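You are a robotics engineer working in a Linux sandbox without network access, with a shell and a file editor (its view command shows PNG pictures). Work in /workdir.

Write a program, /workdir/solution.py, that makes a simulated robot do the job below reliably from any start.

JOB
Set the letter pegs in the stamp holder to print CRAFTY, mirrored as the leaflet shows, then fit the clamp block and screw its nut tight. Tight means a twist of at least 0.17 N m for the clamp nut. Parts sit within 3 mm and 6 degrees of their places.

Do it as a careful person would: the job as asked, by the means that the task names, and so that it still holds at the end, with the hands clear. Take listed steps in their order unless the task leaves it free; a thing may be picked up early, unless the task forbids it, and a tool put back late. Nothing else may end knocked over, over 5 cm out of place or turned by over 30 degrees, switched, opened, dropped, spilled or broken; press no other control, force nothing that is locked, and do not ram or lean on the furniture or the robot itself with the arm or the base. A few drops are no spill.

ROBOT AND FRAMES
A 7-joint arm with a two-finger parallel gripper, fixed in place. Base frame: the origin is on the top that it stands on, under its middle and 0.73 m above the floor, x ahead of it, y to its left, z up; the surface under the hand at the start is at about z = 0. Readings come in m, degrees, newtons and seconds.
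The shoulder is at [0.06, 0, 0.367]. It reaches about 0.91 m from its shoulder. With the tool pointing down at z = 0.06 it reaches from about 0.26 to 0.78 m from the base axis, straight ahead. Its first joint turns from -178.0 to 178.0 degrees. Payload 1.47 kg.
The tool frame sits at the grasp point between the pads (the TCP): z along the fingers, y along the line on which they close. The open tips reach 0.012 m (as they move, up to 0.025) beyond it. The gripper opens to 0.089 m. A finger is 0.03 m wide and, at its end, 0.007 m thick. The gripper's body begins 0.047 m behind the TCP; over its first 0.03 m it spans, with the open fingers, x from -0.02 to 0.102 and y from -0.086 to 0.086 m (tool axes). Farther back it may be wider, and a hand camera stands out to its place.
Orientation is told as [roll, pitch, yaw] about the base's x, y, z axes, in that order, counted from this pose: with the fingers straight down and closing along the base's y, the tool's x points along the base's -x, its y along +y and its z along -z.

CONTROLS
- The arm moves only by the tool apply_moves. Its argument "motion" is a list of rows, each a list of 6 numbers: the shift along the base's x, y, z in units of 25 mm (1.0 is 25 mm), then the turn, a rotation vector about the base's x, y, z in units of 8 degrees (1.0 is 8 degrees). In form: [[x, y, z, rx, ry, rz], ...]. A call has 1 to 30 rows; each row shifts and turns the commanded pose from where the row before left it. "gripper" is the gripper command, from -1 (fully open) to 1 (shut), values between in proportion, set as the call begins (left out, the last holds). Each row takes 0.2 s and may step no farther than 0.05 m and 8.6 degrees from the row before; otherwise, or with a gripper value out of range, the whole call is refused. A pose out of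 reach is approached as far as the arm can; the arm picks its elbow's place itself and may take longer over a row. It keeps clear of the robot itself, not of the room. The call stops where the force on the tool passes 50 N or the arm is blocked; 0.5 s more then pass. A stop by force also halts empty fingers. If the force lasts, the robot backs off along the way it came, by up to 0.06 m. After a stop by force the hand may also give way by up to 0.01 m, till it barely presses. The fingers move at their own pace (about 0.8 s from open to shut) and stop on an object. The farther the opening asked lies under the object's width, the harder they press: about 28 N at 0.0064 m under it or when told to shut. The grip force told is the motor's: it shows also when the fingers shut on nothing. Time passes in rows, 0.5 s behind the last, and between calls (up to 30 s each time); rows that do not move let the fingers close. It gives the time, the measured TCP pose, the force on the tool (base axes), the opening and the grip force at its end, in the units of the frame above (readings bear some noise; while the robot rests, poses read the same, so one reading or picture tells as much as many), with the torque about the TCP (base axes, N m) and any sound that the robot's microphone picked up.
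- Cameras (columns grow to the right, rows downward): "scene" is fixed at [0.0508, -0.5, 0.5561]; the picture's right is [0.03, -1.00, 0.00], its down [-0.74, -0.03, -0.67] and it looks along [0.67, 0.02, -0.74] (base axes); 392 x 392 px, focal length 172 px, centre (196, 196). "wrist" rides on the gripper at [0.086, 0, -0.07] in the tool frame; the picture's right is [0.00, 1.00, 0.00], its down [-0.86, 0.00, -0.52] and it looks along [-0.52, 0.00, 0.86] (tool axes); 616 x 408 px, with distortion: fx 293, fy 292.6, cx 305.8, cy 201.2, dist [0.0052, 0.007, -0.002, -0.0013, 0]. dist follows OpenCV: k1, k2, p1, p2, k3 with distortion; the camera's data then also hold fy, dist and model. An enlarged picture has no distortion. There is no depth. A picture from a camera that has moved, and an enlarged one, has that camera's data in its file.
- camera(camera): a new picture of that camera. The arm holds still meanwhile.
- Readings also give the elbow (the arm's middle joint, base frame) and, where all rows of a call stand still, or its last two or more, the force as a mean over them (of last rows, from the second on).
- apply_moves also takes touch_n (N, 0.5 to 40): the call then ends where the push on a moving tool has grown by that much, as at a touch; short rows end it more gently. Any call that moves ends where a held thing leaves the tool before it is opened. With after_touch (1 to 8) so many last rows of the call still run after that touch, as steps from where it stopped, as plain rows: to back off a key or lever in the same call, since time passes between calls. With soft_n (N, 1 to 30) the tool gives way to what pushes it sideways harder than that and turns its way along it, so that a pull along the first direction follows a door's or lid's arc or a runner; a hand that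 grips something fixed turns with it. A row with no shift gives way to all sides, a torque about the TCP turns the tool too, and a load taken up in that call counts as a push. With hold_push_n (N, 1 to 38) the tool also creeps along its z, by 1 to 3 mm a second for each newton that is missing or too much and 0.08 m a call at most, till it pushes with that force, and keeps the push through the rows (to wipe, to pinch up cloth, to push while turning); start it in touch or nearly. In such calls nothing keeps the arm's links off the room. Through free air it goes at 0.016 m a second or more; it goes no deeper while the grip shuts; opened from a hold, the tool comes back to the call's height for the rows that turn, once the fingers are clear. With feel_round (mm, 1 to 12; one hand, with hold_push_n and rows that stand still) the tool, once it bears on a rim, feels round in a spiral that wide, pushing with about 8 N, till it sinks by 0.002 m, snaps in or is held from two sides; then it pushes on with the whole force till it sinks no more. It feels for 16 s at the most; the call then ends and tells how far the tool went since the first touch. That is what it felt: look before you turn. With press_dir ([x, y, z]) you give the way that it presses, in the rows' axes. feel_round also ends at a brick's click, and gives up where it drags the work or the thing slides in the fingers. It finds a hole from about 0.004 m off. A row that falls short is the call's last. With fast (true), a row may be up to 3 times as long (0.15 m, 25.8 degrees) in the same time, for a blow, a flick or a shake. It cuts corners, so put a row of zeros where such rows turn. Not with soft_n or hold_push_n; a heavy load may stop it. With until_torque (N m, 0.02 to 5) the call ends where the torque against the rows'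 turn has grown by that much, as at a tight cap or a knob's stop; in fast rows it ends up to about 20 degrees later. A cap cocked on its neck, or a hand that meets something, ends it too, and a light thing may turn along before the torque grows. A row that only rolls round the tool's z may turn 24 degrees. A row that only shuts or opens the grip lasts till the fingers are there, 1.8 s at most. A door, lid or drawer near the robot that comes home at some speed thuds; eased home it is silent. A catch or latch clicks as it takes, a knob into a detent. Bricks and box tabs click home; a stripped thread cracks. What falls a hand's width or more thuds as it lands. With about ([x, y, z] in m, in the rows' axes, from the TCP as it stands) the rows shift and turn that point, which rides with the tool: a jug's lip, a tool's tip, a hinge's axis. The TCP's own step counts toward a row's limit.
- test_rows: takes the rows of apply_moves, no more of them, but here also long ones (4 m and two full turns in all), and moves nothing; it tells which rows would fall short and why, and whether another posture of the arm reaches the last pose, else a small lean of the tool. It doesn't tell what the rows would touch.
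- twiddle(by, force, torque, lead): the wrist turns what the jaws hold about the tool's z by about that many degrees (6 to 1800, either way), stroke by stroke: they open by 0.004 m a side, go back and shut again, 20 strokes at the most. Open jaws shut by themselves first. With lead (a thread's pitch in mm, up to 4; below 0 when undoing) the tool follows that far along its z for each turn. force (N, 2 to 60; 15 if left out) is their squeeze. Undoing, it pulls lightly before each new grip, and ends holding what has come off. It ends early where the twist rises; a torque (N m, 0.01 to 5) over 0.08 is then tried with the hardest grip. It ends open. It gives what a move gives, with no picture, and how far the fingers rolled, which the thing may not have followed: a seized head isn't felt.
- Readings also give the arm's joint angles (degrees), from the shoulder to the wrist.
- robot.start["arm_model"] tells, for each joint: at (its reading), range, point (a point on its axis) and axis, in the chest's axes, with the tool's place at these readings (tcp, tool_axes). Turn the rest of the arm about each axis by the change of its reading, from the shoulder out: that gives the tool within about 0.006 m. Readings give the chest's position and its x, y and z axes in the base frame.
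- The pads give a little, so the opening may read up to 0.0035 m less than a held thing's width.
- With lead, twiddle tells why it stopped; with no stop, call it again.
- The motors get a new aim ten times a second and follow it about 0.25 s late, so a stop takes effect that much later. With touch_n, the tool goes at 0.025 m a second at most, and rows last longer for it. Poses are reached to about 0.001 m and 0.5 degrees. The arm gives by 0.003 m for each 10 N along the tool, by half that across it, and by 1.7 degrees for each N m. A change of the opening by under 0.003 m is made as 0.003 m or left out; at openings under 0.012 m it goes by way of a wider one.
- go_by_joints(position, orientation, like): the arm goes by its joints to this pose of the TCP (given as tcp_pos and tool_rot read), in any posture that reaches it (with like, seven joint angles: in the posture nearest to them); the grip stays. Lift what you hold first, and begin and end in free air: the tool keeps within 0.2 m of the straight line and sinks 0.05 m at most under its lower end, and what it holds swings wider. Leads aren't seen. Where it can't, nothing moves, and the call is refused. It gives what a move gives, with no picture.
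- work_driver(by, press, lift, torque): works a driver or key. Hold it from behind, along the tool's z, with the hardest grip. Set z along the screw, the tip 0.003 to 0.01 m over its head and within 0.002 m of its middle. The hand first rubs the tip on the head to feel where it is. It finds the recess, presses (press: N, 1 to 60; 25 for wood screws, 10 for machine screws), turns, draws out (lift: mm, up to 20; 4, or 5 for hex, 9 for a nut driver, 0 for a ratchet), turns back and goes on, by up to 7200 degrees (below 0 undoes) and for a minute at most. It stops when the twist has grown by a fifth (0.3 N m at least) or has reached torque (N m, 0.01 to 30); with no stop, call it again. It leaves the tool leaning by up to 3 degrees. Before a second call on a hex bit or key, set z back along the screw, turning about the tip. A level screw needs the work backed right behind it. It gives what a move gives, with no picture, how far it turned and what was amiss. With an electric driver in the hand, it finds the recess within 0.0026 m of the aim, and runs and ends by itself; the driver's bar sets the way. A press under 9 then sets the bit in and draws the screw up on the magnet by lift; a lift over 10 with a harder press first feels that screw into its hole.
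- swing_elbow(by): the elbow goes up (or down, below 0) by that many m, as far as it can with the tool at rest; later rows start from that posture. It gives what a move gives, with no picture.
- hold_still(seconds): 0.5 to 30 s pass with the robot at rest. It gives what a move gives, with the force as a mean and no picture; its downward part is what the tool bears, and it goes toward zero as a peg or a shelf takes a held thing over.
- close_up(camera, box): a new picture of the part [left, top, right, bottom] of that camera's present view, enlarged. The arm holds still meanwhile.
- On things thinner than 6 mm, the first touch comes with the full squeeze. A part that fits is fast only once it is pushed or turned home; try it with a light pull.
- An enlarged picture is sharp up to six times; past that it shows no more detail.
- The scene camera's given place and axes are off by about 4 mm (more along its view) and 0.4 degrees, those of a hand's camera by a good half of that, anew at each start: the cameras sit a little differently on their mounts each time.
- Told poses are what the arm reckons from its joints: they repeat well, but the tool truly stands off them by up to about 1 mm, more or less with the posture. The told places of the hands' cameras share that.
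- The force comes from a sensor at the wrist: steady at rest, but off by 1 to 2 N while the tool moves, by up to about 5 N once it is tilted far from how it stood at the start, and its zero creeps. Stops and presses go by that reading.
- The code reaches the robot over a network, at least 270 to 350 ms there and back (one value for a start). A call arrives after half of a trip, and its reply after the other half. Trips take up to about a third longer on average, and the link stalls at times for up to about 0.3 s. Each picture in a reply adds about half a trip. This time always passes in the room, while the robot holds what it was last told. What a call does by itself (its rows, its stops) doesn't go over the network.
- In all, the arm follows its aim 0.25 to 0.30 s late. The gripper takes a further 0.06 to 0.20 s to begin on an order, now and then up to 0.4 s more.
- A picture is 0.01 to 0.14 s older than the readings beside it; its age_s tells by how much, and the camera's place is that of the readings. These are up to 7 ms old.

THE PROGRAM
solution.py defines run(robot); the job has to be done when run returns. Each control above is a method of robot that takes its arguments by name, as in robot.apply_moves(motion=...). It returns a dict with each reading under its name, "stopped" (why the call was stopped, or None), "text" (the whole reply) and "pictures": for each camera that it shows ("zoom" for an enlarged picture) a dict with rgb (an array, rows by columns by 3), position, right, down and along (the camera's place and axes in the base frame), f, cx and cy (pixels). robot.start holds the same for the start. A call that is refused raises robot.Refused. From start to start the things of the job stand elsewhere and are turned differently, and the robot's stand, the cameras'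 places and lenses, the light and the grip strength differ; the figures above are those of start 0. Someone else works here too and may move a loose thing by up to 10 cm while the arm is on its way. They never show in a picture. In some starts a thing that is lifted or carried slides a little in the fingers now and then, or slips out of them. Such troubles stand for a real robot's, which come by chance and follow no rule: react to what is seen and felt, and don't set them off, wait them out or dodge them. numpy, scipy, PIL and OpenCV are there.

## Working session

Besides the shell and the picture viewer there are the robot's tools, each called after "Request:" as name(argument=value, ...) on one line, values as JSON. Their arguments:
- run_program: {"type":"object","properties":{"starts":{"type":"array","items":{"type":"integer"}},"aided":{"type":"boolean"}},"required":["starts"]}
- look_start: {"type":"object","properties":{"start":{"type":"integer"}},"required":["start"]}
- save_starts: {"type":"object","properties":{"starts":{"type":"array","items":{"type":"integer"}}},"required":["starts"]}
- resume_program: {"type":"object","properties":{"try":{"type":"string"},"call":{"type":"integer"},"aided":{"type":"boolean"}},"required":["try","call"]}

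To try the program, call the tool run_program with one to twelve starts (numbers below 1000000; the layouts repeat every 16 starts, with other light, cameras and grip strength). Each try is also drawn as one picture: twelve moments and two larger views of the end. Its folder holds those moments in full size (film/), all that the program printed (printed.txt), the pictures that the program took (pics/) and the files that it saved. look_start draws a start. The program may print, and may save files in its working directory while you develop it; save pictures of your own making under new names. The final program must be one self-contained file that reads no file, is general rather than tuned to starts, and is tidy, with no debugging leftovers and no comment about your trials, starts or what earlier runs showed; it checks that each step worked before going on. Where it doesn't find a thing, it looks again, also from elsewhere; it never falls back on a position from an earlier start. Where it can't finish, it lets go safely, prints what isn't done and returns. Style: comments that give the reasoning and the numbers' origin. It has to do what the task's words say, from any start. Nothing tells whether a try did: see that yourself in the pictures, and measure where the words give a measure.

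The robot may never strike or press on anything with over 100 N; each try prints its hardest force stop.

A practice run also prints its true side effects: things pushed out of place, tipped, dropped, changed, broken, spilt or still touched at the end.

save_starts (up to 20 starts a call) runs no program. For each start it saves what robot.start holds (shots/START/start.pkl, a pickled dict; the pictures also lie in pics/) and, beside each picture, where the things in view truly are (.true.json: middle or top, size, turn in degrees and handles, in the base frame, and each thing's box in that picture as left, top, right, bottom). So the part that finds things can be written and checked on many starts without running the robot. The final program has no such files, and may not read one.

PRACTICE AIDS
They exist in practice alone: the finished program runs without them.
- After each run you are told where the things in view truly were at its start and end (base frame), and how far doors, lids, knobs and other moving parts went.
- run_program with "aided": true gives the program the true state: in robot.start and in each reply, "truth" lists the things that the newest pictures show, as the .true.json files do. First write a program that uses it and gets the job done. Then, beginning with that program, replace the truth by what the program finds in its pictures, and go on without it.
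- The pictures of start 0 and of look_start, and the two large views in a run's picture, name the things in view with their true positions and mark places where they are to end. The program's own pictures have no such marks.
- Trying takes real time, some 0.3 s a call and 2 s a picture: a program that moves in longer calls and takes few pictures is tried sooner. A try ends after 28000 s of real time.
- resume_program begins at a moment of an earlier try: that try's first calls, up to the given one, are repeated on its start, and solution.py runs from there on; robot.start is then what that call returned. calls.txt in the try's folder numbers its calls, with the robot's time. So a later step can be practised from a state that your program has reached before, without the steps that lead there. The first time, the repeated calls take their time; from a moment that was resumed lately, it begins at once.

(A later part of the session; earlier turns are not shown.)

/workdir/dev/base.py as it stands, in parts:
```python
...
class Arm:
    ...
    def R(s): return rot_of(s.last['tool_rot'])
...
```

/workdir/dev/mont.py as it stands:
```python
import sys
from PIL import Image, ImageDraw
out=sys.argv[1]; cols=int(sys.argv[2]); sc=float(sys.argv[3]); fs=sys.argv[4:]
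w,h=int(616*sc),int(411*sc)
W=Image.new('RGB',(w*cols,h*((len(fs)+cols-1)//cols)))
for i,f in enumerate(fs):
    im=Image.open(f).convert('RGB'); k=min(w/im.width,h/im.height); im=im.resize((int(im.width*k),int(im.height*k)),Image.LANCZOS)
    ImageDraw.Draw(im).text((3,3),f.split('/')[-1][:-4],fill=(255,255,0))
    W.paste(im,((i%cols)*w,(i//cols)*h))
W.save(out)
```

Request:
resume_program(try="runs/006_start0", call=104, aided=true)

```text
start 0: the program ran to its end; ended at 443 s after 48 calls; force stops 0; side effects: none; picture: runs/007_start0/film.png
truly, at the start (base frame, m): red letter peg middle [0.423, -0.393, 0.024], turned 19.0 degrees; white letter peg middle [0.474, -0.45, 0.018], turned 168.0 degrees; orange letter peg middle [0.262, -0.421, 0.024], turned 118.0 degrees; blue letter peg middle [0.286, -0.466, 0.024], turned -115.0 degrees; yellow letter peg middle [0.167, -0.508, 0.018], turned 116.0 degrees; green letter peg middle [0.27, -0.211, 0.024], turned -82.0 degrees; clamp block middle [0.266, -0.299, 0.016], turned -130.0 degrees; clamp nut middle [0.155, -0.642, 0.006], turned -39.0 degrees; stamp holder middle [0.33, -0.455, 0.033], turned -90.0 degrees; stamp project board middle [0.33, -0.455, 0.007], turned -90.0 degrees; purple letter peg middle [0.4, -0.225, 0.024], turned 0.0 degrees; stamp leaflet middle [0.624, -0.459, 0.133], turned -90.0 degrees; pink letter peg middle [0.26, -0.595, 0.024], turned -90.0 degrees
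truly, at the end (base frame, m): red letter peg middle [0.331, -0.387, 0.046], turned -91.0 degrees; white letter peg middle [0.33, -0.403, 0.046], turned -90.0 degrees; orange letter peg middle [0.33, -0.418, 0.046], turned -90.0 degrees; blue letter peg middle [0.33, -0.434, 0.046], turned -90.0 degrees; yellow letter peg middle [0.33, -0.45, 0.046], turned -90.0 degrees; green letter peg middle [0.33, -0.466, 0.046], turned -90.0 degrees; clamp block middle [0.33, -0.501, 0.038], turned -90.0 degrees; clamp nut middle [0.33, -0.515, 0.054], turned 149.0 degrees; stamp holder middle [0.33, -0.455, 0.033], turned -90.0 degrees; stamp project board middle [0.33, -0.455, 0.007], turned -90.0 degrees; pink letter peg middle [0.26, -0.595, 0.024], turned -90.0 degrees; stamp leaflet middle [0.624, -0.459, 0.133], turned -90.0 degrees; sample on an easel middle [0.61, -0.827, 0.119], turned -102.0 degrees
0.0248 28.3 None q [-95.2, 49.6, 19.4, 78.3, -17.9, 55.2, 18.1] {'mean force': [-0.12, 0.26, -0.23]}
go [ 0.33  -0.515  0.126] 251.2 [0.3302, -0.515, 0.1255] [0.0, -0.1, 90.1] F [-0.1, 0.4, -0.7] [-0.05, -0.03, -0.01] w 0.0248 28.0 None q [-80.9, 38.8, 21.3, 100.2, -18.9, 44.7, 39.6] {'mean force': [0.24, 0.55, -0.52]}
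go [ 0.33  -0.515  0.09 ] 252.7 [0.3291, -0.5156, 0.0902] [0.0, 0.0, 90.0] F [0.0, 0.4, -0.6] [-0.06, -0.01, 0.0] w 0.0248 27.5 None q [-79.6, 42.7, 19.3, 99.9, -20.1, 40.8, 40.3] {'mean force': [0.07, -0.03, -1.04]}
down [ 0.33  -0.515  0.074] 255.8 [0.3299, -0.5154, 0.0857] [0.0, -0.1, 90.1] F [0.1, 0.5, -0.5] [0.01, 0.02, 0.0] w 0.0248 28.3 stopped in row 8: the force on the tool changed by as much as was asked; the commanded pose now lies on the row's line, as far along as the tool got q [-79.3, 43.3, 19.1, 99.7, -20.2, 40.5, 40.4] {'stopped in row 8': "the force on the tool changed by as much as was asked; the commanded pose now lies on the row's line, as far along as the tool got"}
twiddle 318.5 [0.3292, -0.5137, 0.0831] [0.4, -0.3, -70.8] F [0.0, 0.1, 0.0] [-0.01, -0.01, 0.01] w 0.0373 0.0 None q [-27.2, 51.5, -41.5, 98.5, 45.0, 47.7, 161.0] {'mean force': [-0.08, 0.13, -0.02], 'fingers rolled': 1060.0, 'strokes': 7}
twiddle 380.0 [0.3299, -0.5145, 0.0814] [0.3, -0.3, -71.1] F [0.3, 0.5, -0.2] [-0.06, 0.05, 0.0] w 0.0373 0.2 None q [-24.1, 54.4, -45.9, 97.8, 49.9, 50.1, 159.0] {'mean force': [0.21, 0.43, -0.24], 'fingers rolled': 900.0, 'strokes': 6}
twiddle 423.7 [0.3292, -0.5146, 0.0806] [-0.5, 0.1, 102.5] F [0.0, 0.3, -0.2] [-0.04, 0.0, -0.01] w 0.0363 0.0 the twist at the wrist rose to the torque asked for q [-47.7, 43.1, -16.5, 100.4, 18.6, 39.0, 3.0] {'mean force': [0.15, 0.45, -0.14], 'fingers rolled': 364.0, 'strokes': 5}
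twiddle 436.1 [0.3293, -0.5148, 0.0805] [-0.4, 0.1, 99.7] F [0.5, 0.6, -0.1] [-0.07, 0.07, 0.0] w 0.0363 0.1 the twist at the wrist rose to the torque asked for q [-47.2, 43.3, -17.1, 100.3, 19.2, 39.0, 5.4] {'mean force': [0.53, 0.29, -0.17], 'fingers rolled': 2.0, 'strokes': 2}
go [ 0.3293 -0.5148  0.1405] 438.3 [0.3292, -0.5147, 0.1403] [-0.4, 0.1, 99.7] F [0.1, 0.6, 0.0] [-0.08, -0.01, 0.0] w 0.0363 0.1 None q [-45.5, 36.4, -19.5, 100.8, 16.7, 45.4, 7.0] {'mean force': [0.06, 0.64, 0.26]}
go [ 0.2996 -0.505   0.1461] 442.6 [0.2991, -0.5058, 0.1467] [0.0, -39.9, 0.0] F [0.3, 0.8, -0.1] [-0.08, 0.04, -0.07] w 0.0363 0.0 None q [-59.5, 31.6, -18.4, 112.7, 70.4, 51.7, 51.6] {'mean force': [0.3, 0.82, -0.28]}
```

```bash
cd /workdir; grep -E "^(down|grip)" runs/007_start0/printed.txt | cut -c1-150;  python3 dev/mont.py pics/m.png 3 0.75 $(ls runs/007_start0/pics/*zoom.png | tail -16 | sed '13d')
```

```text
grip 198.6 [0.3302, -0.4714, 0.1392] [-0.2, 0.3, 89.8] F [0.1, 0.3, -0.2] [-0.04, 0.0, 0.0] w 0.0881 0.1 None q [-85.1, 31.9, 26.8, 110.8, -21.0, 41.8
grip 214.4 [0.3003, -0.4002, 0.1397] [0.0, 0.1, -0.1] F [0.1, -0.1, -0.2] [0.02, 0.02, 0.01] w 0.0336 0.1 None q [-69.6, 17.8, 10.5, 129.2, -6.0, 33.4
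grip 222.0 [0.2653, -0.301, 0.0408] [0.2, -0.1, 49.9] F [-0.2, 0.2, -0.1] [-0.02, -0.04, -0.01] w 0.02 27.6 None q [-69.4, 23.8, 9.2, 147.8, -22.4, 9.
down [ 0.33  -0.502  0.061] 233.6 [0.3303, -0.5026, 0.066] [0.0, 0.0, 90.0] F [-0.4, 0.3, 0.3] [-0.06, -0.03, 0.0] w 0.02 28.2 stopped in row 18: the 
grip 235.7 [0.3303, -0.5026, 0.0659] [0.0, -0.1, 90.1] F [-0.3, 0.3, -0.2] [-0.02, -0.04, 0.0] w 0.0345 0.0 None q [-79.6, 44.3, 19.5, 102.3, -22.6, 3
grip 239.1 [0.3302, -0.5017, 0.1259] [0.0, -0.1, 90.1] F [0.0, 0.2, -0.1] [-0.02, 0.0, 0.0] w 0.0405 0.1 None q [-81.0, 36.9, 21.7, 103.5, -18.8, 43.2
grip 246.6 [0.1551, -0.6415, 0.0274] [0.0, 0.0, 90.1] F [0.1, 0.4, -0.1] [-0.04, -0.01, 0.0] w 0.0248 27.8 None q [-93.0, 61.6, 15.9, 75.6, -19.7, 45.
down [ 0.33  -0.515  0.074] 255.8 [0.3299, -0.5154, 0.0857] [0.0, -0.1, 90.1] F [0.1, 0.5, -0.5] [0.01, 0.02, 0.0] w 0.0248 28.3 stopped in row 8: the
```

View /workdir/pics/m.png

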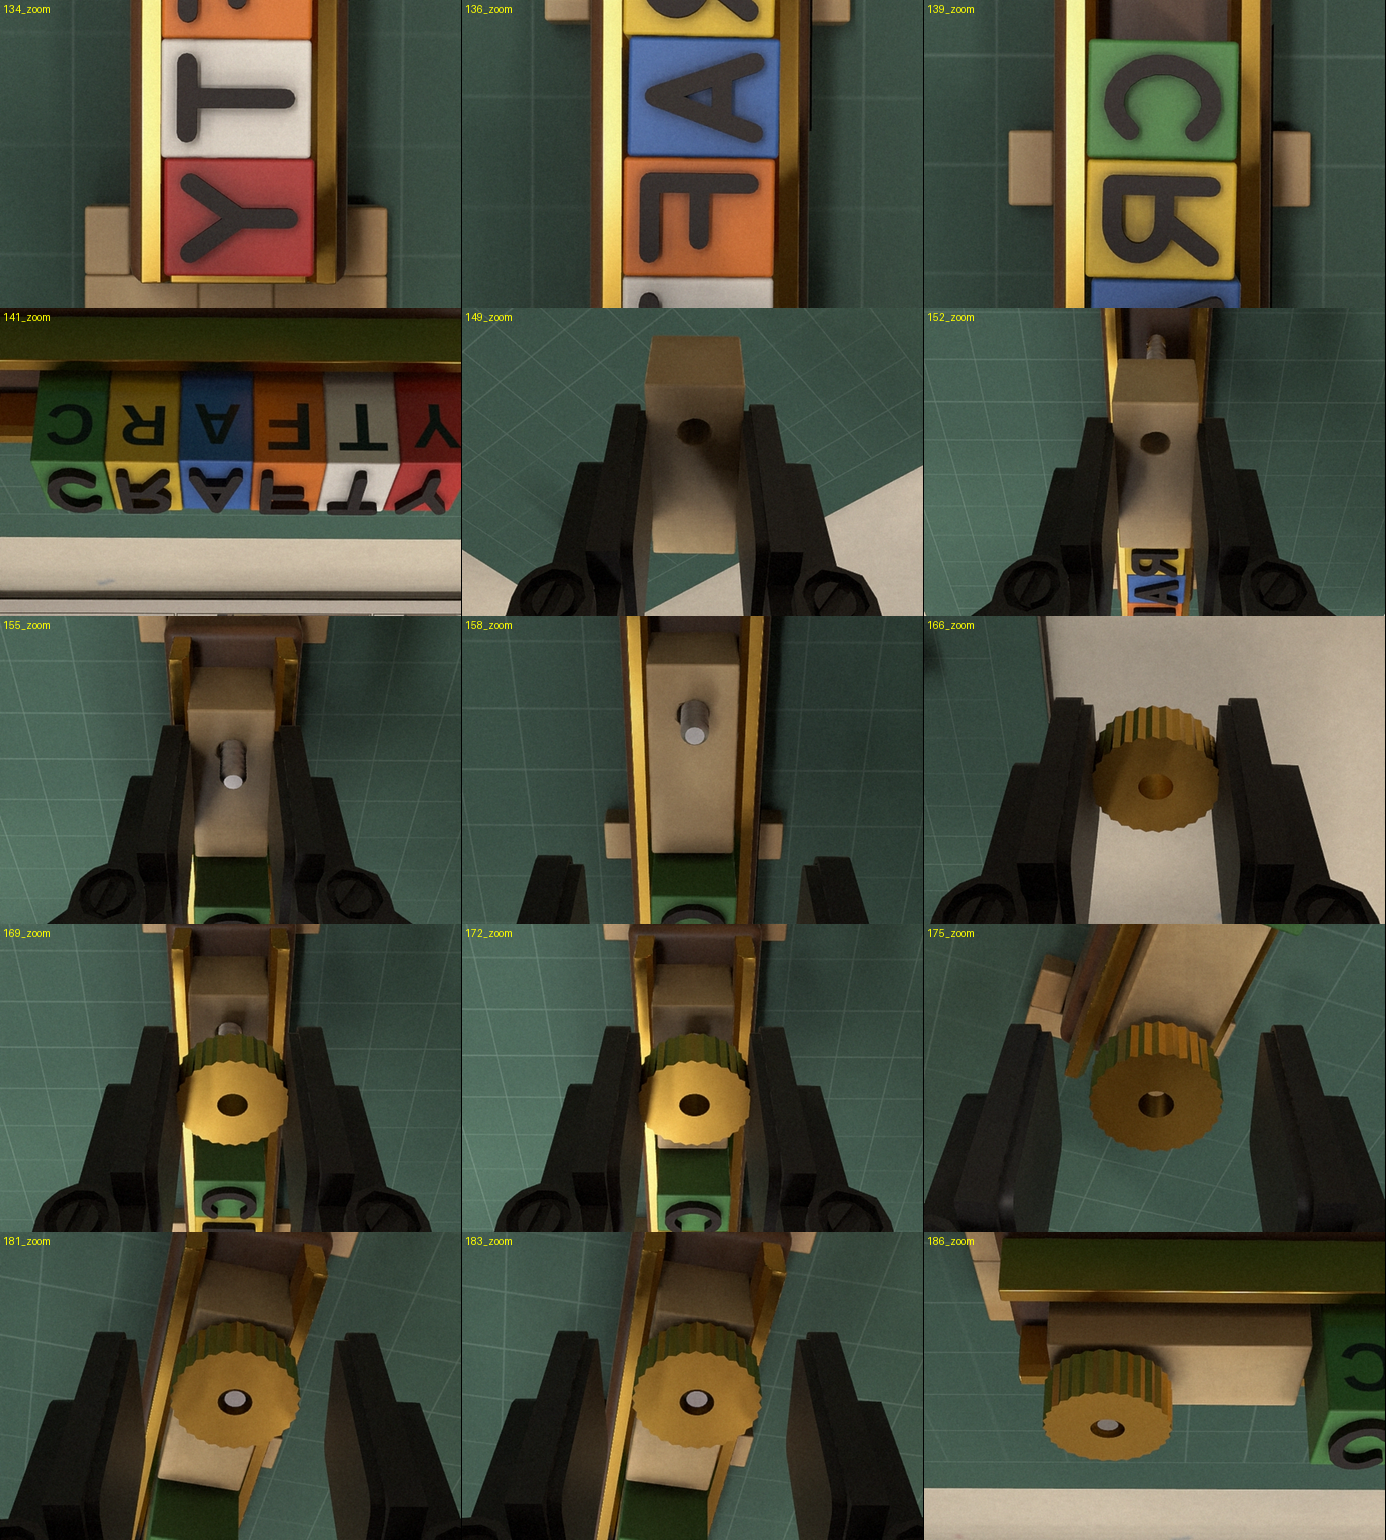

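```bash
cd /workdir
cat > dev/tri2.py <<'EOF'
import pickle,json,numpy as np
def ray(c,uv):
    d=np.array(c['along'])+np.array(c['right'])*(uv[0]-c['cx'])/c['f']+np.array(c['down'])*(uv[1]-c['cy'])/c['f'];return np.array(c['position']),d/np.linalg.norm(d)
def S(s,n): return json.load(open(f'shots/{s}/pics/000_{n}.json'))
def tri(o):
    A=np.zeros((3,3));b=np.zeros(3)
    for c,uv in o:
        p,d=ray(c,uv);M=np.eye(3)-np.outer(d,d);A+=M;b+=M@p
    X=np.linalg.solve(A,b);return X.round(4),[np.linalg.norm(np.cross(X-ray(c,uv)[0],ray(c,uv)[1])).round(4) for c,uv in o]
print('plate',tri([(S(5,'scene'),(66,249)),(S(0,'scene'),(48,292)),(S(1,'wrist'),(579,80)),(S(2,'wrist'),(548,246)),(S(9,'wrist'),(548,187)),(S(11,'wrist'),(549,129)),(S(12,'wrist'),(527,255))]))
def onplane(c,uv,ax,val):
    p,d=ray(c,uv);return (p+d*(val-p[ax])/d[ax]).round(4)
print('leaf4',onplane(S(4,'wrist'),(263,387),2,0.265),onplane(S(4,'wrist'),(281,121),2,0.002),0.572-0.0965)
print('leaf0',[onplane(S(0,'scene'),u,2,z) for u,z in (((138,121),.265),((248,121),.265),((142,196),0),((239,197),0))])
print('leaf0w',[onplane(S(0,'wrist'),u,2,0) for u in ((141,206),(389,205))])
for s,pts in ((9,[(172,115),(212,150),(259,118)]),(7,[(217,196),(264,248),(305,192)]),(4,[(233,247),(312,342)])): print(s,[onplane(S(s,'scene'),u,2,0.1) for u in pts])
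# fingers, closed (run 005 picture 052) and half open, front face at tool x=+0.015
for f,pts in (('052',[(284,138),(331,138),(254,186),(361,186),(276,186),(223,295),(392,295),(245,268),(60,385),(555,385)]),('045',[(85,169),(113,169),(50,225),(502,171),(528,171)])):
    c=json.load(open(f'runs/005_start0/pics/{f}_zoom.json'))
    from scipy.spatial.transform import Rotation as Rot
    CAX=np.array([[0,1,0],[-0.855,0,-0.5185],[-0.5185,0,0.855]])
    A=Rot.from_rotvec([-0.36,0.012,0.171],degrees=True).as_matrix()@CAX;p=np.array([0.0863,0,-0.071])+CAX.T@np.array([-0.55,1.14,0.42])*1e-3
    k=dict(position=p,right=A[0],down=A[1],along=A[2],f=c['f'],cx=c['cx'],cy=c['cy'])
    print(f,[onplane(k,u,0,0.015)[1:].tolist() for u in pts])
import glob
for s in range(8):
    d=pickle.load(open(f'shots/{s}/start.pkl','rb'));w=d['pictures']['wrist'];R=Rot.from_euler('xyz',d['tool_rot'],degrees=True).as_matrix()@np.diag([-1,1,-1.])
    print(s,(R.T@(w['position']-d['tcp_pos'])).round(4),(R.T@w['along']).round(3),w['f'],w['cx'],w['cy'],w['dist'],w['rgb'].shape,d['pictures']['scene']['f'])
EOF
python3 dev/tri2.py
```

```text
plate (array([ 0.1414, -0.1254,  0.071 ]), [np.float64(0.0042), np.float64(0.0076), np.float64(0.0049), np.float64(0.0141), np.float64(0.0092), np.float64(0.0071), np.float64(0.006)])
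leaf4 [ 0.6353 -0.1244  0.265 ] [ 0.4816 -0.1214  0.002 ] 0.4754999999999999
leaf0 [array([ 0.6835, -0.2608,  0.265 ]), array([ 0.6978, -0.6724,  0.265 ]), array([ 0.5438, -0.2481,  0.    ]), array([ 0.5526, -0.6686,  0.    ])]
leaf0w [array([ 0.533 , -0.6656,  0.    ]), array([ 0.5305, -0.2509,  0.    ])]
9 [array([-0.1359, -0.1168,  0.1   ]), array([ 0.1356, -0.1453,  0.1   ]), array([0.157 , 0.1455, 0.1   ])]
7 [array([0.1752, 0.1192, 0.1   ]), array([-0.1039,  0.2331,  0.1   ]), array([-0.1832, -0.1437,  0.1   ])]
4 [array([ 0.1315, -0.127 ,  0.1   ]), array([0.0896, 0.2494, 0.1   ])]
052 [[-0.0064, 0.0221], [0.0057, 0.0221], [-0.0123, 0.0043], [0.0116, 0.0045], [-0.0074, 0.0044], [-0.0148, -0.0226], [0.0142, -0.0225], [-0.0117, -0.0171], [-0.036, -0.0371], [0.0354, -0.0368]]
045 [[-0.0522, 0.0099], [-0.0457, 0.0099], [-0.0521, -0.0071], [0.0449, 0.0096], [0.051, 0.0096]]
0 [ 0.0863  0.     -0.071 ] [-0.518  0.001  0.855] 293.0 305.8 201.2 [ 0.0052  0.007  -0.002  -0.0013  0.    ] (408, 616, 3) 172.3
1 [ 0.0864 -0.0002 -0.0707] [-0.517 -0.     0.856] 293.0 305.8 201.2 [ 0.0052  0.007  -0.002  -0.0013  0.    ] (408, 616, 3) 161.3
2 [ 0.0853  0.0003 -0.0706] [-0.518 -0.     0.855] 293.0 305.8 201.2 [ 0.0052  0.007  -0.002  -0.0013  0.    ] (408, 616, 3) 150.1
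3 [ 0.0866  0.     -0.0711] [-0.518  0.001  0.855] 293.0 305.8 201.2 [ 0.0052  0.007  -0.002  -0.0013  0.    ] (408, 616, 3) 182.1
4 [ 0.0857 -0.0003 -0.0708] [-0.518 -0.     0.855] 293.0 305.8 201.2 [ 0.0052  0.007  -0.002  -0.0013  0.    ] (408, 616, 3) 198.5
5 [ 0.0858  0.0005 -0.0711] [-0.517 -0.001  0.856] 293.0 305.8 201.2 [ 0.0052  0.007  -0.002  -0.0013  0.    ] (408, 616, 3) 169.1
6 [ 0.0861 -0.0003 -0.0714] [-0.518  0.001  0.855] 293.0 305.8 201.2 [ 0.0052  0.007  -0.002  -0.0013  0.    ] (408, 616, 3) 188.3
7 [ 0.0854  0.0007 -0.0712] [-0.517  0.     0.856] 293.0 305.8 201.2 [ 0.0052  0.007  -0.002  -0.0013  0.    ] (408, 616, 3) 147.3
```

```bash
cd /workdir; cat > dev/plate.py <<'EOF'
import json,numpy as np,cv2
W=[]
for s in (4,7,9,14,11,13):
    c=json.load(open(f'shots/{s}/pics/000_scene.json'));im=cv2.imread(f'shots/{s}/pics/000_scene.png');k=3
    im=cv2.resize(im,None,fx=k,fy=k,interpolation=cv2.INTER_CUBIC);im=(255*(im/255.)**0.6).astype(np.uint8)
    def pr(P):
        d=np.array(P)-c['position'];return (int(k*(c['cx']+c['f']*(d@c['right'])/(d@c['along']))),int(k*(c['cy']+c['f']*(d@c['down'])/(d@c['along']))))
    Q=[(0.15,-0.15),(0.15,0.15),(-0.15,0.15),(-0.15,-0.15)]
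    for i in range(4): cv2.line(im,pr(Q[i]+(0.1,)),pr(Q[(i+1)%4]+(0.1,)),(0,0,255),1)
    cv2.circle(im,pr((0.15,0,0.1)),4,(0,255,0),-1)
    u,v=pr((0,0,0.1));u=np.clip(u,240,392*k-240);v=np.clip(v,220,392*k-220);t=im[v-220:v+220,u-240:u+240].copy();cv2.putText(t,str(s),(5,20),0,0.7,(0,255,255),2);W.append(t)
cv2.imwrite('pics/m.png',np.vstack([np.hstack(W[:3]),np.hstack(W[3:])]))
EOF
python3 dev/plate.py
```

```text
(no output)
```

View /workdir/pics/m.png

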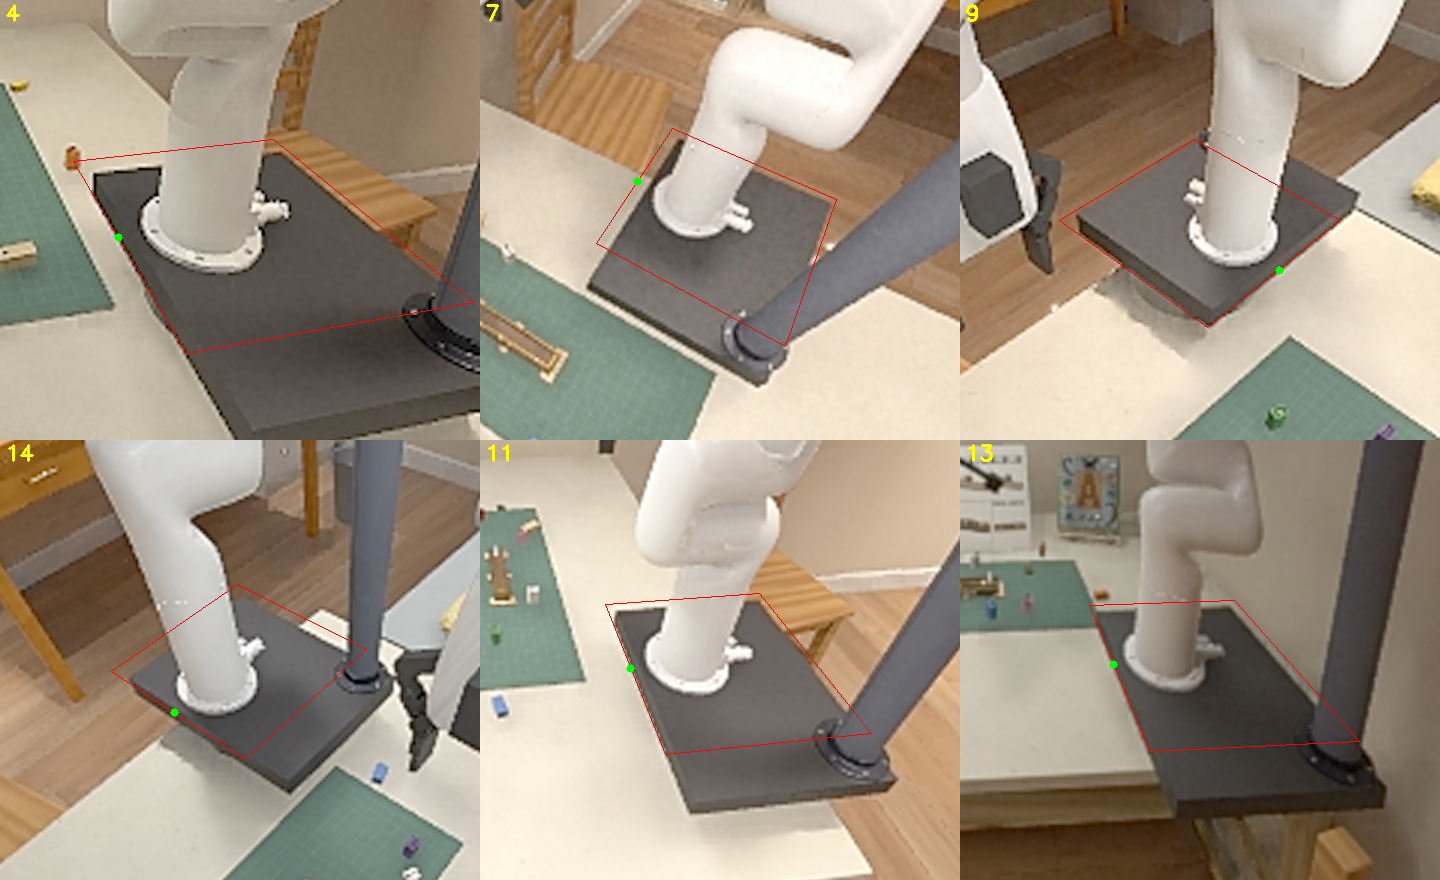

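```bash
cd /workdir; cat > dev/plate2.py <<'EOF'
import json,numpy as np
exec(open('dev/tri2.py').read().split("print('plate'")[0])
order=(4,7,9,14,11,13)
def ob(s,U):
    c=S(s,'scene');k=3;d=np.array((0,0,0.1))-c['position'];u,v=int(k*(c['cx']+c['f']*(d@c['right'])/(d@c['along']))),int(k*(c['cy']+c['f']*(d@c['down'])/(d@c['along'])))
    u=np.clip(u,240,392*k-240);v=np.clip(v,220,392*k-220);i=order.index(s)
    return c,((U[0]-480*(i%3)+u-240)/k,(U[1]-440*(i//3)+v-220)/k)
for n,o in dict(pp=[(14,(290,779)),(11,(688,797)),(13,(1178,801)),(7,(590,284)),(9,(1358,190))],mp=[(11,(893,778)),(13,(1383,789)),(7,(766,375))],pole=[(14,(363,677)),(11,(853,748)),(13,(1340,757)),(7,(755,345))],pm=[(14,(130,681)),(11,(617,611)),(7,(679,141)),(9,(1212,308)),(4,(94,174))],mm=[(7,(834,202)),(9,(1078,216)),(4,(280,152))]).items():
    print(n,tri([ob(*x) for x in o]))
EOF
python3 dev/plate2.py
```

```text
pp (array([0.1352, 0.2158, 0.1014]), [np.float64(0.0076), np.float64(0.0105), np.float64(0.0053), np.float64(0.0104), np.float64(0.0077)])
mp (array([-0.1427,  0.2014,  0.0858]), [np.float64(0.005), np.float64(0.0034), np.float64(0.0042)])
pole (array([-0.1192,  0.1617,  0.082 ]), [np.float64(0.008), np.float64(0.0048), np.float64(0.0047), np.float64(0.0004)])
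pm (array([ 0.1331, -0.1244,  0.0983]), [np.float64(0.011), np.float64(0.0065), np.float64(0.0072), np.float64(0.0046), np.float64(0.0027)])
mm (array([-0.1406, -0.1258,  0.1029]), [np.float64(0.0103), np.float64(0.0046), np.float64(0.0066)])
```

```bash
cd /workdir
mkdir -p src; cat > src/10_geometry.py <<'EOF'
import itertools

import cv2
import numpy as np
from scipy.optimize import least_squares
from scipy.spatial.transform import Rotation

# ---------------------------------------------------------------- geometry
# Poses are 4 x 4 matrices, lengths are in m and angles in degrees.

EX, EY, UP = np.eye(3)
FINGERS_DOWN = np.diag([-1.0, 1.0, -1.0])   # the tool's axes at tool_rot = 0


def pose(position=(0, 0, 0), axes=None):
    result = np.eye(4)
    result[:3, 3] = position
    if axes is not None:
        result[:3, :3] = axes
    return result


def turn(axis, degrees):
    return Rotation.from_rotvec(np.multiply(axis, degrees), degrees=True).as_matrix()


def flat_pose(x, y, z, yaw):
    return pose((x, y, z), turn(UP, yaw))


def shifted(frame, shift):
    return pose(shift) @ frame


def carry(frame, points):
    """Points given in a frame, told in that frame's parent."""
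    return np.asarray(points, float) @ frame[:3, :3].T + frame[:3, 3]


def within(frame, points):
    """Points of the parent, told in the frame."""
    return (np.asarray(points, float) - frame[:3, 3]) @ frame[:3, :3]


def unit(vector):
    return vector / np.maximum(np.linalg.norm(vector, axis=-1, keepdims=True), 1e-12)


def wrap(degrees):
    return (degrees + 180) % 360 - 180


def heading(vector):
    return np.degrees(np.arctan2(vector[..., 1], vector[..., 0]))


def angle(a, b):
    return np.degrees(np.arccos(np.clip(np.sum(unit(a) * unit(b), -1), -1, 1)))


def swing(a, b):
    """The shortest rotation that takes direction a to direction b."""
    return turn(unit(np.cross(a, b)), angle(a, b))


def turn_between(a, b):
    return Rotation.from_matrix(b[:3, :3] @ a[:3, :3].T).as_rotvec(degrees=True)


def gap(a, b):
    return np.linalg.norm(a[:3, 3] - b[:3, 3])


def box_corners(half):
    return np.array(list(itertools.product((-1, 1), repeat=3))) * half


def box_distance(frame, half, points):
    outside = np.abs(within(frame, points)) - half
    return np.linalg.norm(np.maximum(outside, 0), axis=-1) + np.minimum(outside.max(-1), 0)


class Trouble(Exception):
    """A step did not work; whoever asked for it looks again and decides."""


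EOF
cat > src/40_arm.py <<'EOF'
# ---------------------------------------------------------------- the arm

FULL_OPENING = 0.0888
CAMERA = pose((0.086, 0, -0.0708),
              np.array([[0, 1, 0], [-0.855, 0, -0.5186], [-0.5186, 0, 0.855]]).T)


def tip_reach(opening):
    """How far the tips lie beyond the TCP: they ride on 55 mm links, which
    gives the 12 mm when open and the 25 mm at most of the data sheet."""
    return np.sqrt(0.055 ** 2 - (opening / 2 - 0.0089) ** 2) - 0.030


def hand_balls(opening):
    """The hand as balls (x, y, z, radius) in the tool frame. The fingers are
    true to size; the body, whose shape is known less well, has 5 mm to spare."""
    tip, balls = tip_reach(opening), []
    for side in (-1, 1):
        pad = side * opening / 2
        balls += [(x, pad + side * 0.0035, tip - back, 0.0035)
                  for x in np.linspace(-0.0125, 0.0125, 5) for back in (0.0035, 0.010, 0.017)]
        balls += [(x, pad + side * 0.007, tip - back, 0.0065)
                  for x in (-0.009, 0, 0.009) for back in (0.026, 0.036)]
        balls += [(x, pad + side * 0.012, tip - 0.051, 0.013) for x in (-0.005, 0.005)]
        balls += [(0, side * (0.04 + opening / 4), -0.062, 0.024), (0, side * 0.02, -0.072, 0.026),
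                  (0, side * 0.025, -0.115, 0.043), (0.087, side * 0.008, -0.080, 0.032)]
    balls += [(0.05, 0, -0.10, 0.025), (0, 0, -0.16, 0.05), (0, 0, -0.2, 0.05), (0, 0, -0.247, 0.06)]
    return np.array(balls)


class Chain:
    """The arm's kinematics, for many poses at once."""

    def __init__(self, start):
        model = start["arm_model"]
        chest = pose(start["chest position"], np.transpose(start["chest axes"]))
        self.zero = np.radians(model["at"])
        self.limits = np.radians(model["range"])
        self.points = carry(chest, model["point"])
        self.axes = unit(np.array(model["axis"]) @ chest[:3, :3].T)
        self.tool = chest @ pose(model["tcp"], np.transpose(model["tool_axes"]))

    def forward(self, joints):
        axes, shift = np.eye(3)[None], np.zeros((len(joints), 3))
        points, directions = [], []
        for k in range(7):
            points.append(axes @ self.points[k] + shift)
            directions.append(axes @ self.axes[k] + 0 * shift)
            step = Rotation.from_rotvec(np.outer(joints[:, k] - self.zero[k], self.axes[k]))
            axes = axes @ step.as_matrix()
            shift = points[-1] - axes @ self.points[k]
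        return (axes @ self.tool[:3, 3] + shift, axes @ self.tool[:3, :3],
                np.stack(points, 1), np.stack(directions, 1))

    def solve(self, tools):
        """Elbow-up joint angles, whether they reach each pose with some
        margin, and the places of the elbow and the wrist."""
        tools = np.asarray(tools)
        place, axes = tools[:, :3, 3], tools[:, :3, :3]
        joints = np.tile(np.radians([0, 30, 0, 105, 0, 45, 0.0]), (len(tools), 1))
        joints[:, 0] = np.radians(heading(place - 0.2 * axes[:, :, 2]))
        level = unit(np.cross(axes[:, :, 1] * (1, 1, 0), -UP))
        joints[:, 6] = np.radians(wrap(np.degrees(joints[:, 0]) - heading(level)))
        for count in range(24):
            at, at_axes, points, directions = self.forward(joints)
            twist = Rotation.from_matrix(axes @ at_axes.transpose(0, 2, 1)).as_rotvec()
            error = np.hstack([place - at, 0.3 * twist])
            jacobian = np.concatenate([np.cross(directions, at[:, None] - points),
                                       0.3 * directions], 2).transpose(0, 2, 1)
            # The spare freedom keeps the upper arm and the forearm little twisted.
            wish = -joints * (0, 0, 0.3, 0, 0.1, 0, 0) * (count < 18)
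            damped = jacobian @ jacobian.transpose(0, 2, 1) + 3e-4 * np.eye(6)
            pull = np.linalg.solve(damped, error[..., None] - jacobian @ wish[..., None])
            step = wish + (jacobian.transpose(0, 2, 1) @ pull)[..., 0]
            joints = joints + step / np.maximum(1, np.abs(step).max(1, keepdims=True) / 0.4)
        joints[:, 6] = np.radians(wrap(np.degrees(joints[:, 6])))
        room = np.minimum(joints - self.limits[:, 0], self.limits[:, 1] - joints).min(1)
        # The arm is straight at an elbow angle of about 23 degrees.
        good = ((np.linalg.norm(error, axis=1) < 0.001) & (room > np.radians(7))
                & (joints[:, 3] > np.radians(42)))
        return np.degrees(joints), good, points[:, 3], points[:, 5]


def polar(tool, last_joint):
    """A tool pose as radius, bearing, height, spin and tilt. Moving evenly in
    these numbers keeps the hand away from the base and turns the wrist the way
    round that its last joint allows."""
    bearing = heading(tool[:3, 3])
    axes = turn(UP, -bearing) @ tool[:3, :3]
    tilt = swing(-UP, axes[:, 2])
    spin = -heading(tilt.T @ axes[:, 0])
    return np.r_[np.hypot(*tool[:2, 3]), bearing, tool[2, 3], last_joint + wrap(spin - last_joint),
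                 Rotation.from_matrix(tilt).as_rotvec(degrees=True)]


def from_polar(numbers):
    radius, bearing, height, spin = numbers[:4]
    axes = turn(numbers[4:], 1) @ turn(UP, 180 - spin) @ FINGERS_DOWN
    return flat_pose(0, 0, 0, bearing) @ pose((radius, 0, height), axes)


def line(start, end, step=0.045):
    """Poses from start (left out) to end, one for each row."""
    twist = turn_between(start, end)
    count = int(max(1, np.ceil(gap(start, end) / step), np.ceil(np.linalg.norm(twist) / 8)))
    return [pose(start[:3, 3] + t * (end[:3, 3] - start[:3, 3]), turn(twist, t) @ start[:3, :3])
            for t in np.arange(1, count + 1) / count]


def arc(start, end):
    """Poses between two sets of polar numbers, one for each row."""
    count = 1
    while True:
        path = [from_polar(start + t * (end - start)) for t in np.linspace(0, 1, count + 1)]
        worst = max(max(gap(a, b) / 0.045, np.linalg.norm(turn_between(a, b)) / 8.3)
                    for a, b in zip(path, path[1:]))
        if worst <= 1:
            return path[1:]
        count = max(count + 1, int(count * worst))


class Arm:
    """The robot's controls, in terms of poses."""

    def __init__(self, robot):
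        self.robot = robot
        self.state = robot.start
        self.chain = Chain(robot.start)
        self.mount = np.eye(4)      # the hand camera's true pose in its told frame

    @property
    def tool(self):
        axes = Rotation.from_euler("xyz", self.state["tool_rot"], degrees=True).as_matrix()
        return pose(self.state["tcp_pos"], axes @ FINGERS_DOWN)

    @property
    def opening(self):
        return self.state["gripper_width"]

    @property
    def force(self):
        return np.array(self.state.get("mean force", self.state["force"]))

    def rows(self, path):
        return [[*((b[:3, 3] - a[:3, 3]) / 0.025), *(turn_between(a, b) / 8)]
                for a, b in zip([self.tool] + path, path)]

    def follow(self, path, **options):
        """Runs the poses as rows; tells whether all of them ran. Two still rows
        at the end let the arm, which lags by 0.3 s, arrive."""
        rows = self.rows(path) + [[0] * 6] * 2
        for first in range(0, len(rows), 30):
            self.state = self.robot.apply_moves(motion=rows[first:first + 30], **options)
            if self.state["stopped"] or any("out of reach" in key for key in self.state):
                return False
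        return True

    def move(self, goal, step=0.045, **options):
        return self.follow(line(self.tool, goal, step), **options)

    def shift(self, shift, step=0.045, **options):
        return self.move(shifted(self.tool, shift), step, **options)

    def can_follow(self, path):
        rows = self.rows(path[int(len(path) > 30) * (len(path) + 1) % 2::1 + (len(path) > 30)])
        return "would fall short" not in self.robot.test_rows(motion=rows[:30])

    def open_to(self, opening):
        command = float(np.clip(1 - 2 * opening / FULL_OPENING, -1, 1))
        self.state = self.robot.apply_moves(motion=[[0] * 6], gripper=command)

    def enlarge(self, box):
        reply = self.robot.close_up(camera="wrist", box=[int(edge) for edge in box])
        return Picture(reply["pictures"]["zoom"], self.mount, self.tool, self.opening)

    def picture_of(self, point, radius):
        """An enlarged picture of a ball about the point."""
        whole = self.robot_camera
        x, y, depth = within(self.tool @ CAMERA, point)
        depth = max(depth, 0.03)
        # Past six times an enlargement shows no more detail.
        half = np.clip(whole["f"] * radius / depth, 34, 200) * np.array([1.5, 1])
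        size = np.array(whole["rgb"].shape[1::-1])
        middle = np.clip([whole["cx"] + whole["f"] * x / depth, whole["cy"] + whole["f"] * y / depth],
                         half, size - half)
        return self.enlarge([*(middle - half), *(middle + half)])


EOF
cat > dev/collect.py <<'EOF'
import pickle
class Picture:
    def __init__(s,d,mount,tool,opening): s.d=dict(d,tool=tool,opening=opening)
def viewposes(P,dist,spins,pitches,rolls=(0,),off=15):
    ray=CAMERA[:3,:3]@np.array([0,-np.sin(np.radians(off)),np.cos(np.radians(off))]); out=[]
    for y in spins:
        for p in pitches:
            for r in rolls:
                R=turn(UP,y)@turn(EY,p)@turn(EX,r)@FINGERS_DOWN
                out.append((pose(P-R@(CAMERA[:3,3]+dist*ray),R),abs(p-pitches[0])+abs(r)))
    return out
def run(robot):
    arm=Arm(robot); arm.robot_camera=robot.start['pictures']['wrist']; T={}; pics=[]
    class Spy:
        def __getattr__(s,n):
            def f(**k):
                r=getattr(robot,n)(**k)
                for t in r.get('truth') or []: T[t['name']]=t
                return r
            return f
    arm.robot=Spy()
    for t in robot.start['truth']: T[t['name']]=t
    h=T.get('stamp holder') or dict(centre=[0.205,0.33,0],yaw=0)
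    H=flat_pose(h['centre'][0],h['centre'][1],0,h['yaw']); hy=h['yaw']
    boxes=[(H@pose((0,0.168,0),turn(EX,-30))@pose((0.1,0.1,0.15)),np.array([0.45,0.1,0.17])),(H@pose((0,0,0.03)),np.array([0.45,0.2,0.03])),(pose((0,0.043,0.05)),np.array([.14,.17,.05])),(pose((-.11,.175,0.5)),np.array([.04,.04,.5]))]
    def clear(tools):
        b=hand_balls(0.08); tools=np.array(tools); pts=np.einsum('nij,mj->nmi',tools[:,:3,:3],b[:,:3])+tools[:,None,:3,3]
        return np.min([(box_distance(f,hf,pts)-b[:,3]).min(1) for f,hf in boxes],0)
    def goto(c,tag):
        tools=[t for t,_ in c]; q,good,_,_=arm.chain.solve(tools); cl=clear(tools)
        cost=np.array([k for _,k in c])*3+np.abs(q[:,6]-arm.state['joint angles'][6])*0.3
        for i in np.argsort(cost):
            if not good[i] or cl[i]<0: continue
            a=polar(arm.tool,arm.state['joint angles'][6]); b=polar(tools[i],q[i,6])
            for hh in (0,0.18,0.26):
                a2=a.copy();b2=b.copy();a2[2]=max(a[2],hh);b2[2]=max(b[2],hh)
                path=arc(a,a2)+arc(a2,b2)+arc(b2,b)
                if clear(path).min()>=min(0,clear([arm.tool])[0]): break
            else: continue
            path=[p for p,o in zip(path,[arm.tool]+path) if gap(p,o)>1e-5 or np.abs(turn_between(o,p)).max()>1e-3] or [tools[i]]
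            if not arm.can_follow(path): print(tag,'cannot',np.round(b,2),q[i].round()); continue
            ok=arm.follow(path)
            if not ok or gap(arm.tool,tools[i])>0.002: print(tag,'short',gap(arm.tool,tools[i]),arm.state['text'][:300])
            return True
        print(tag,'NONE')
    def keep(tag,p): pics.append(dict(p.d,tag=tag))
    goto(viewposes(carry(H,(0,0,0)),0.41,(hy+90,hy-90),(0,10,-10)),'over'); keep('over',arm.enlarge([0,0,616,408]))
    for x,y in ((-.19,-.08),(-.19,.08),(.19,.08),(.19,-.08)):
        if goto(viewposes(carry(H,(x,y,0)),0.33,(hy+90,hy-90),(10,0,-10,20,-20),(0,15,-15)),'survey'):
            keep('survey',arm.enlarge([0,0,330,260])); keep('survey',arm.enlarge([286,0,616,260]))
    for yaw,p in ((hy+90,15),(hy+180,-25),(hy-90,-5),(hy,15),(hy+180,5)):
        if goto(viewposes(carry(H,(0,0,0.035)),0.19,(yaw,yaw+20,yaw-20),(p,)),'holder'): keep('holder',arm.picture_of(carry(H,(0,0,0.035)),0.075))
    arm.open_to(0.04); rng=np.random.default_rng(int(abs(arm.tool[0,3])*1e4))
    for n in sorted([n for n in T if 'peg' in n or 'clamp' in n],key=lambda n:within(H,T[n]['centre'])[0]):
        P=np.array(T[n]['centre'])
        if goto(viewposes(P,0.19,T[n]['yaw']+np.arange(4)*90,(0,-15,15,-30,30),(0,20,-20),off=2),n): keep(n,arm.picture_of(P,0.045))
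    for n in ('sample on an easel','stamp leaflet'):
        if n in T: print(n,T[n]['size'],within(H,T[n]['centre']).round(3),wrap(T[n]['yaw']-hy))
    pickle.dump(dict(pics=pics,truth=T,scene=robot.start['pictures']['scene']),open('data.pkl','wb'))
EOF
cat src/10_geometry.py src/40_arm.py dev/collect.py > solution.py; python3 - <<'EOF'
import pickle,time,numpy as np
exec(open('/workdir/solution.py').read())
for s in (0,3,4):
    st=pickle.load(open(f'/workdir/shots/{s}/start.pkl','rb')); a=Arm(type('R',(),{'start':st}))
    t=time.time();q,g,e,w=a.chain.solve([a.tool]);print(q.round(1),g,time.time()-t, polar(a.tool,st['joint angles'][6]).round(2),np.abs(from_polar(polar(a.tool,0))-a.tool).max())
tools=[from_polar(np.array([r,-30,0.06,20,0,0,0])) for r in np.arange(0.2,0.85,0.02)]
t=time.time();q,g,e,w=a.chain.solve(tools);print(time.time()-t)
for r,qq,gg in list(zip(np.arange(0.2,0.85,0.02),q,g))[:6]+list(zip(np.arange(0.2,0.85,0.02),q,g))[-7:]: print(round(r,2),qq.round(),gg)
EOF
```

```text
[[-5.260e+01  3.400e+00 -1.000e-01  1.100e+02  0.000e+00  6.650e+01
   1.273e+02]] [ True] 0.0068128108978271484 [  0.53 -47.49   0.34 132.51   0.     0.     0.  ] 2.220446049250313e-16
[[ 1.910e+01 -9.300e+00  1.000e-01  1.343e+02 -1.000e-01  5.510e+01
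  -1.607e+02]] [ True] 0.0058231353759765625 [ 4.600e-01  1.670e+01  2.900e-01 -1.632e+02 -1.000e-01  3.000e-02
  0.000e+00] 3.4828910588924344e-15
[[-12.5 -12.3  -0.  130.1  -0.   62.2 167.4]] [ True] 0.0055310726165771484 [  0.46 -10.92   0.33 168.98   0.     0.     0.  ] 1.1102230246251565e-16
0.009708166122436523
0.2 [-41.   2.  -0. 189.  -0. -11.   9.] False
0.22 [-40.   3.  -0. 185.  -0.  -8.  10.] False
0.24 [-39.   4.  -0. 182.  -0.  -6.  11.] False
0.26 [-38.   5.  -0. 178.  -0.  -4.  12.] False
0.28 [-37.   7.   0. 175.   0.  -2.  12.] False
0.3 [-37.   8.  -0. 171.   1.   0.  13.] True
0.72 [-33.  60.  -0.  70.   0.  50.  17.] True
0.74 [-33.  65.  -0.  60.   0.  55.  17.] True
0.76 [-32.  73.  -0.  46.   0.  61.  18.] True
0.78 [-32.  85.  -0.  23.   0.  71.  18.] False
0.8 [-32.  90.  -0.  13.   0.  75.  18.] False
0.82 [-32.  90.  -0.  13.   0.  75.  18.] False
0.84 [-32.  90.  -0.  13.   0.  74.  18.] False
```

```bash
cd /workdir; python3 - <<'EOF'
s=open('src/40_arm.py').read()
s=s.replace("""        room = np.minimum(joints - self.limits[:, 0], self.limits[:, 1] - joints).min(1)
""","""        room = np.degrees(np.minimum(joints - self.limits[:, 0], self.limits[:, 1] - joints))
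""").replace("(room > np.radians(7))","(room > (8, 5, 8, 2, 8, 5, 8)).all(1)")
open('src/40_arm.py','w').write(s)
EOF
cat src/10_geometry.py src/40_arm.py dev/collect.py > solution.py
```

```text
(no output)
```

Request:
run_program(starts=[3,7], aided=true)

```text
start 3: the program ran to its end; ended at 81 s after 65 calls; force stops 0; side effects: none; picture: runs/008_start3/film.png
truly, at the start (base frame, m): red letter peg middle [0.747, -0.062, 0.018], turned -26.0 degrees; white letter peg middle [0.431, 0.042, 0.024], turned 1.0 degrees; orange letter peg middle [0.669, -0.154, 0.024], turned 134.0 degrees; blue letter peg middle [0.625, 0.073, 0.01], turned -70.0 degrees; yellow letter peg middle [0.842, -0.24, 0.018], turned 128.0 degrees; green letter peg middle [0.432, -0.103, 0.024], turned -115.0 degrees; clamp block middle [0.71, -0.14, 0.016], turned -36.0 degrees; clamp nut middle [0.571, 0.032, 0.012], turned 62.0 degrees; purple letter peg middle [0.407, 0.159, 0.024], turned 45.0 degrees; stamp holder middle [0.52, -0.053, 0.033], turned -45.0 degrees; stamp leaflet middle [0.718, 0.145, 0.133], turned -45.0 degrees; stamp project board middle [0.52, -0.053, 0.007], turned -45.0 degrees; pink letter peg middle [0.569, -0.202, 0.024], turned -45.0 degrees
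truly, at the end (base frame, m): white letter peg middle [0.431, 0.042, 0.024], turned 1.0 degrees; orange letter peg middle [0.669, -0.154, 0.024], turned 134.0 degrees; yellow letter peg middle [0.842, -0.24, 0.018], turned 128.0 degrees; green letter peg middle [0.432, -0.103, 0.024], turned -115.0 degrees; clamp block middle [0.71, -0.14, 0.016], turned -36.0 degrees; sample on an easel middle [0.981, -0.118, 0.119], turned -57.0 degrees; pink letter peg middle [0.569, -0.202, 0.024], turned -45.0 degrees; stamp holder middle [0.52, -0.053, 0.033], turned -45.0 degrees; stamp project board middle [0.52, -0.053, 0.007], turned -45.0 degrees; stamp leaflet middle [0.718, 0.145, 0.133], turned -45.0 degrees
sample on an easel [0.18, 0.15, 0.237] [0.372 0.28  0.119] -12.0
stamp leaflet [0.42, 0.193, 0.265] [-0.     0.28   0.133] 0.0

start 7: the program ran to its end; ended at 79 s after 65 calls; force stops 0; side effects: none; picture: runs/008_start7/film.png
truly, at the start (base frame, m): red letter peg middle [0.373, 0.293, 0.024], turned 69.0 degrees; orange letter peg middle [0.562, 0.445, 0.018], turned 20.0 degrees; yellow letter peg middle [0.443, 0.205, 0.024], turned -110.0 degrees; green letter peg middle [0.359, 0.394, 0.024], turned 109.0 degrees; clamp block middle [0.384, 0.183, 0.014], turned 113.0 degrees; clamp nut middle [0.203, 0.464, 0.01], turned -170.0 degrees; pink letter peg middle [0.345, 0.26, 0.024], turned 0.0 degrees
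truly, at the end (base frame, m): red letter peg middle [0.373, 0.293, 0.024], turned 69.0 degrees; orange letter peg middle [0.562, 0.445, 0.018], turned 20.0 degrees; yellow letter peg middle [0.443, 0.205, 0.024], turned -110.0 degrees; green letter peg middle [0.359, 0.394, 0.024], turned 109.0 degrees; clamp block middle [0.384, 0.183, 0.014], turned 113.0 degrees; clamp nut middle [0.203, 0.464, 0.01], turned -170.0 degrees; sample on an easel middle [0.577, 0.61, 0.119], turned -12.0 degrees; stamp leaflet middle [0.213, 0.602, 0.133], turned 2.0 degrees; stamp holder middle [0.205, 0.33, 0.033], turned 0.0 degrees; stamp project board middle [0.205, 0.33, 0.007], turned 0.0 degrees
sample on an easel [0.18, 0.15, 0.237] [0.372 0.28  0.119] -12.0
stamp leaflet [0.42, 0.193, 0.265] [0.008 0.272 0.133] 2.0
```

```bash
cd /workdir; ls runs/008_start3; python3 dev/mont.py pics/m.png 5 0.5 $(ls runs/008_start7/pics/*zoom.png)
```

```text
calls.txt
data.pkl
film
film.png
pics
printed.txt
solution.py
```

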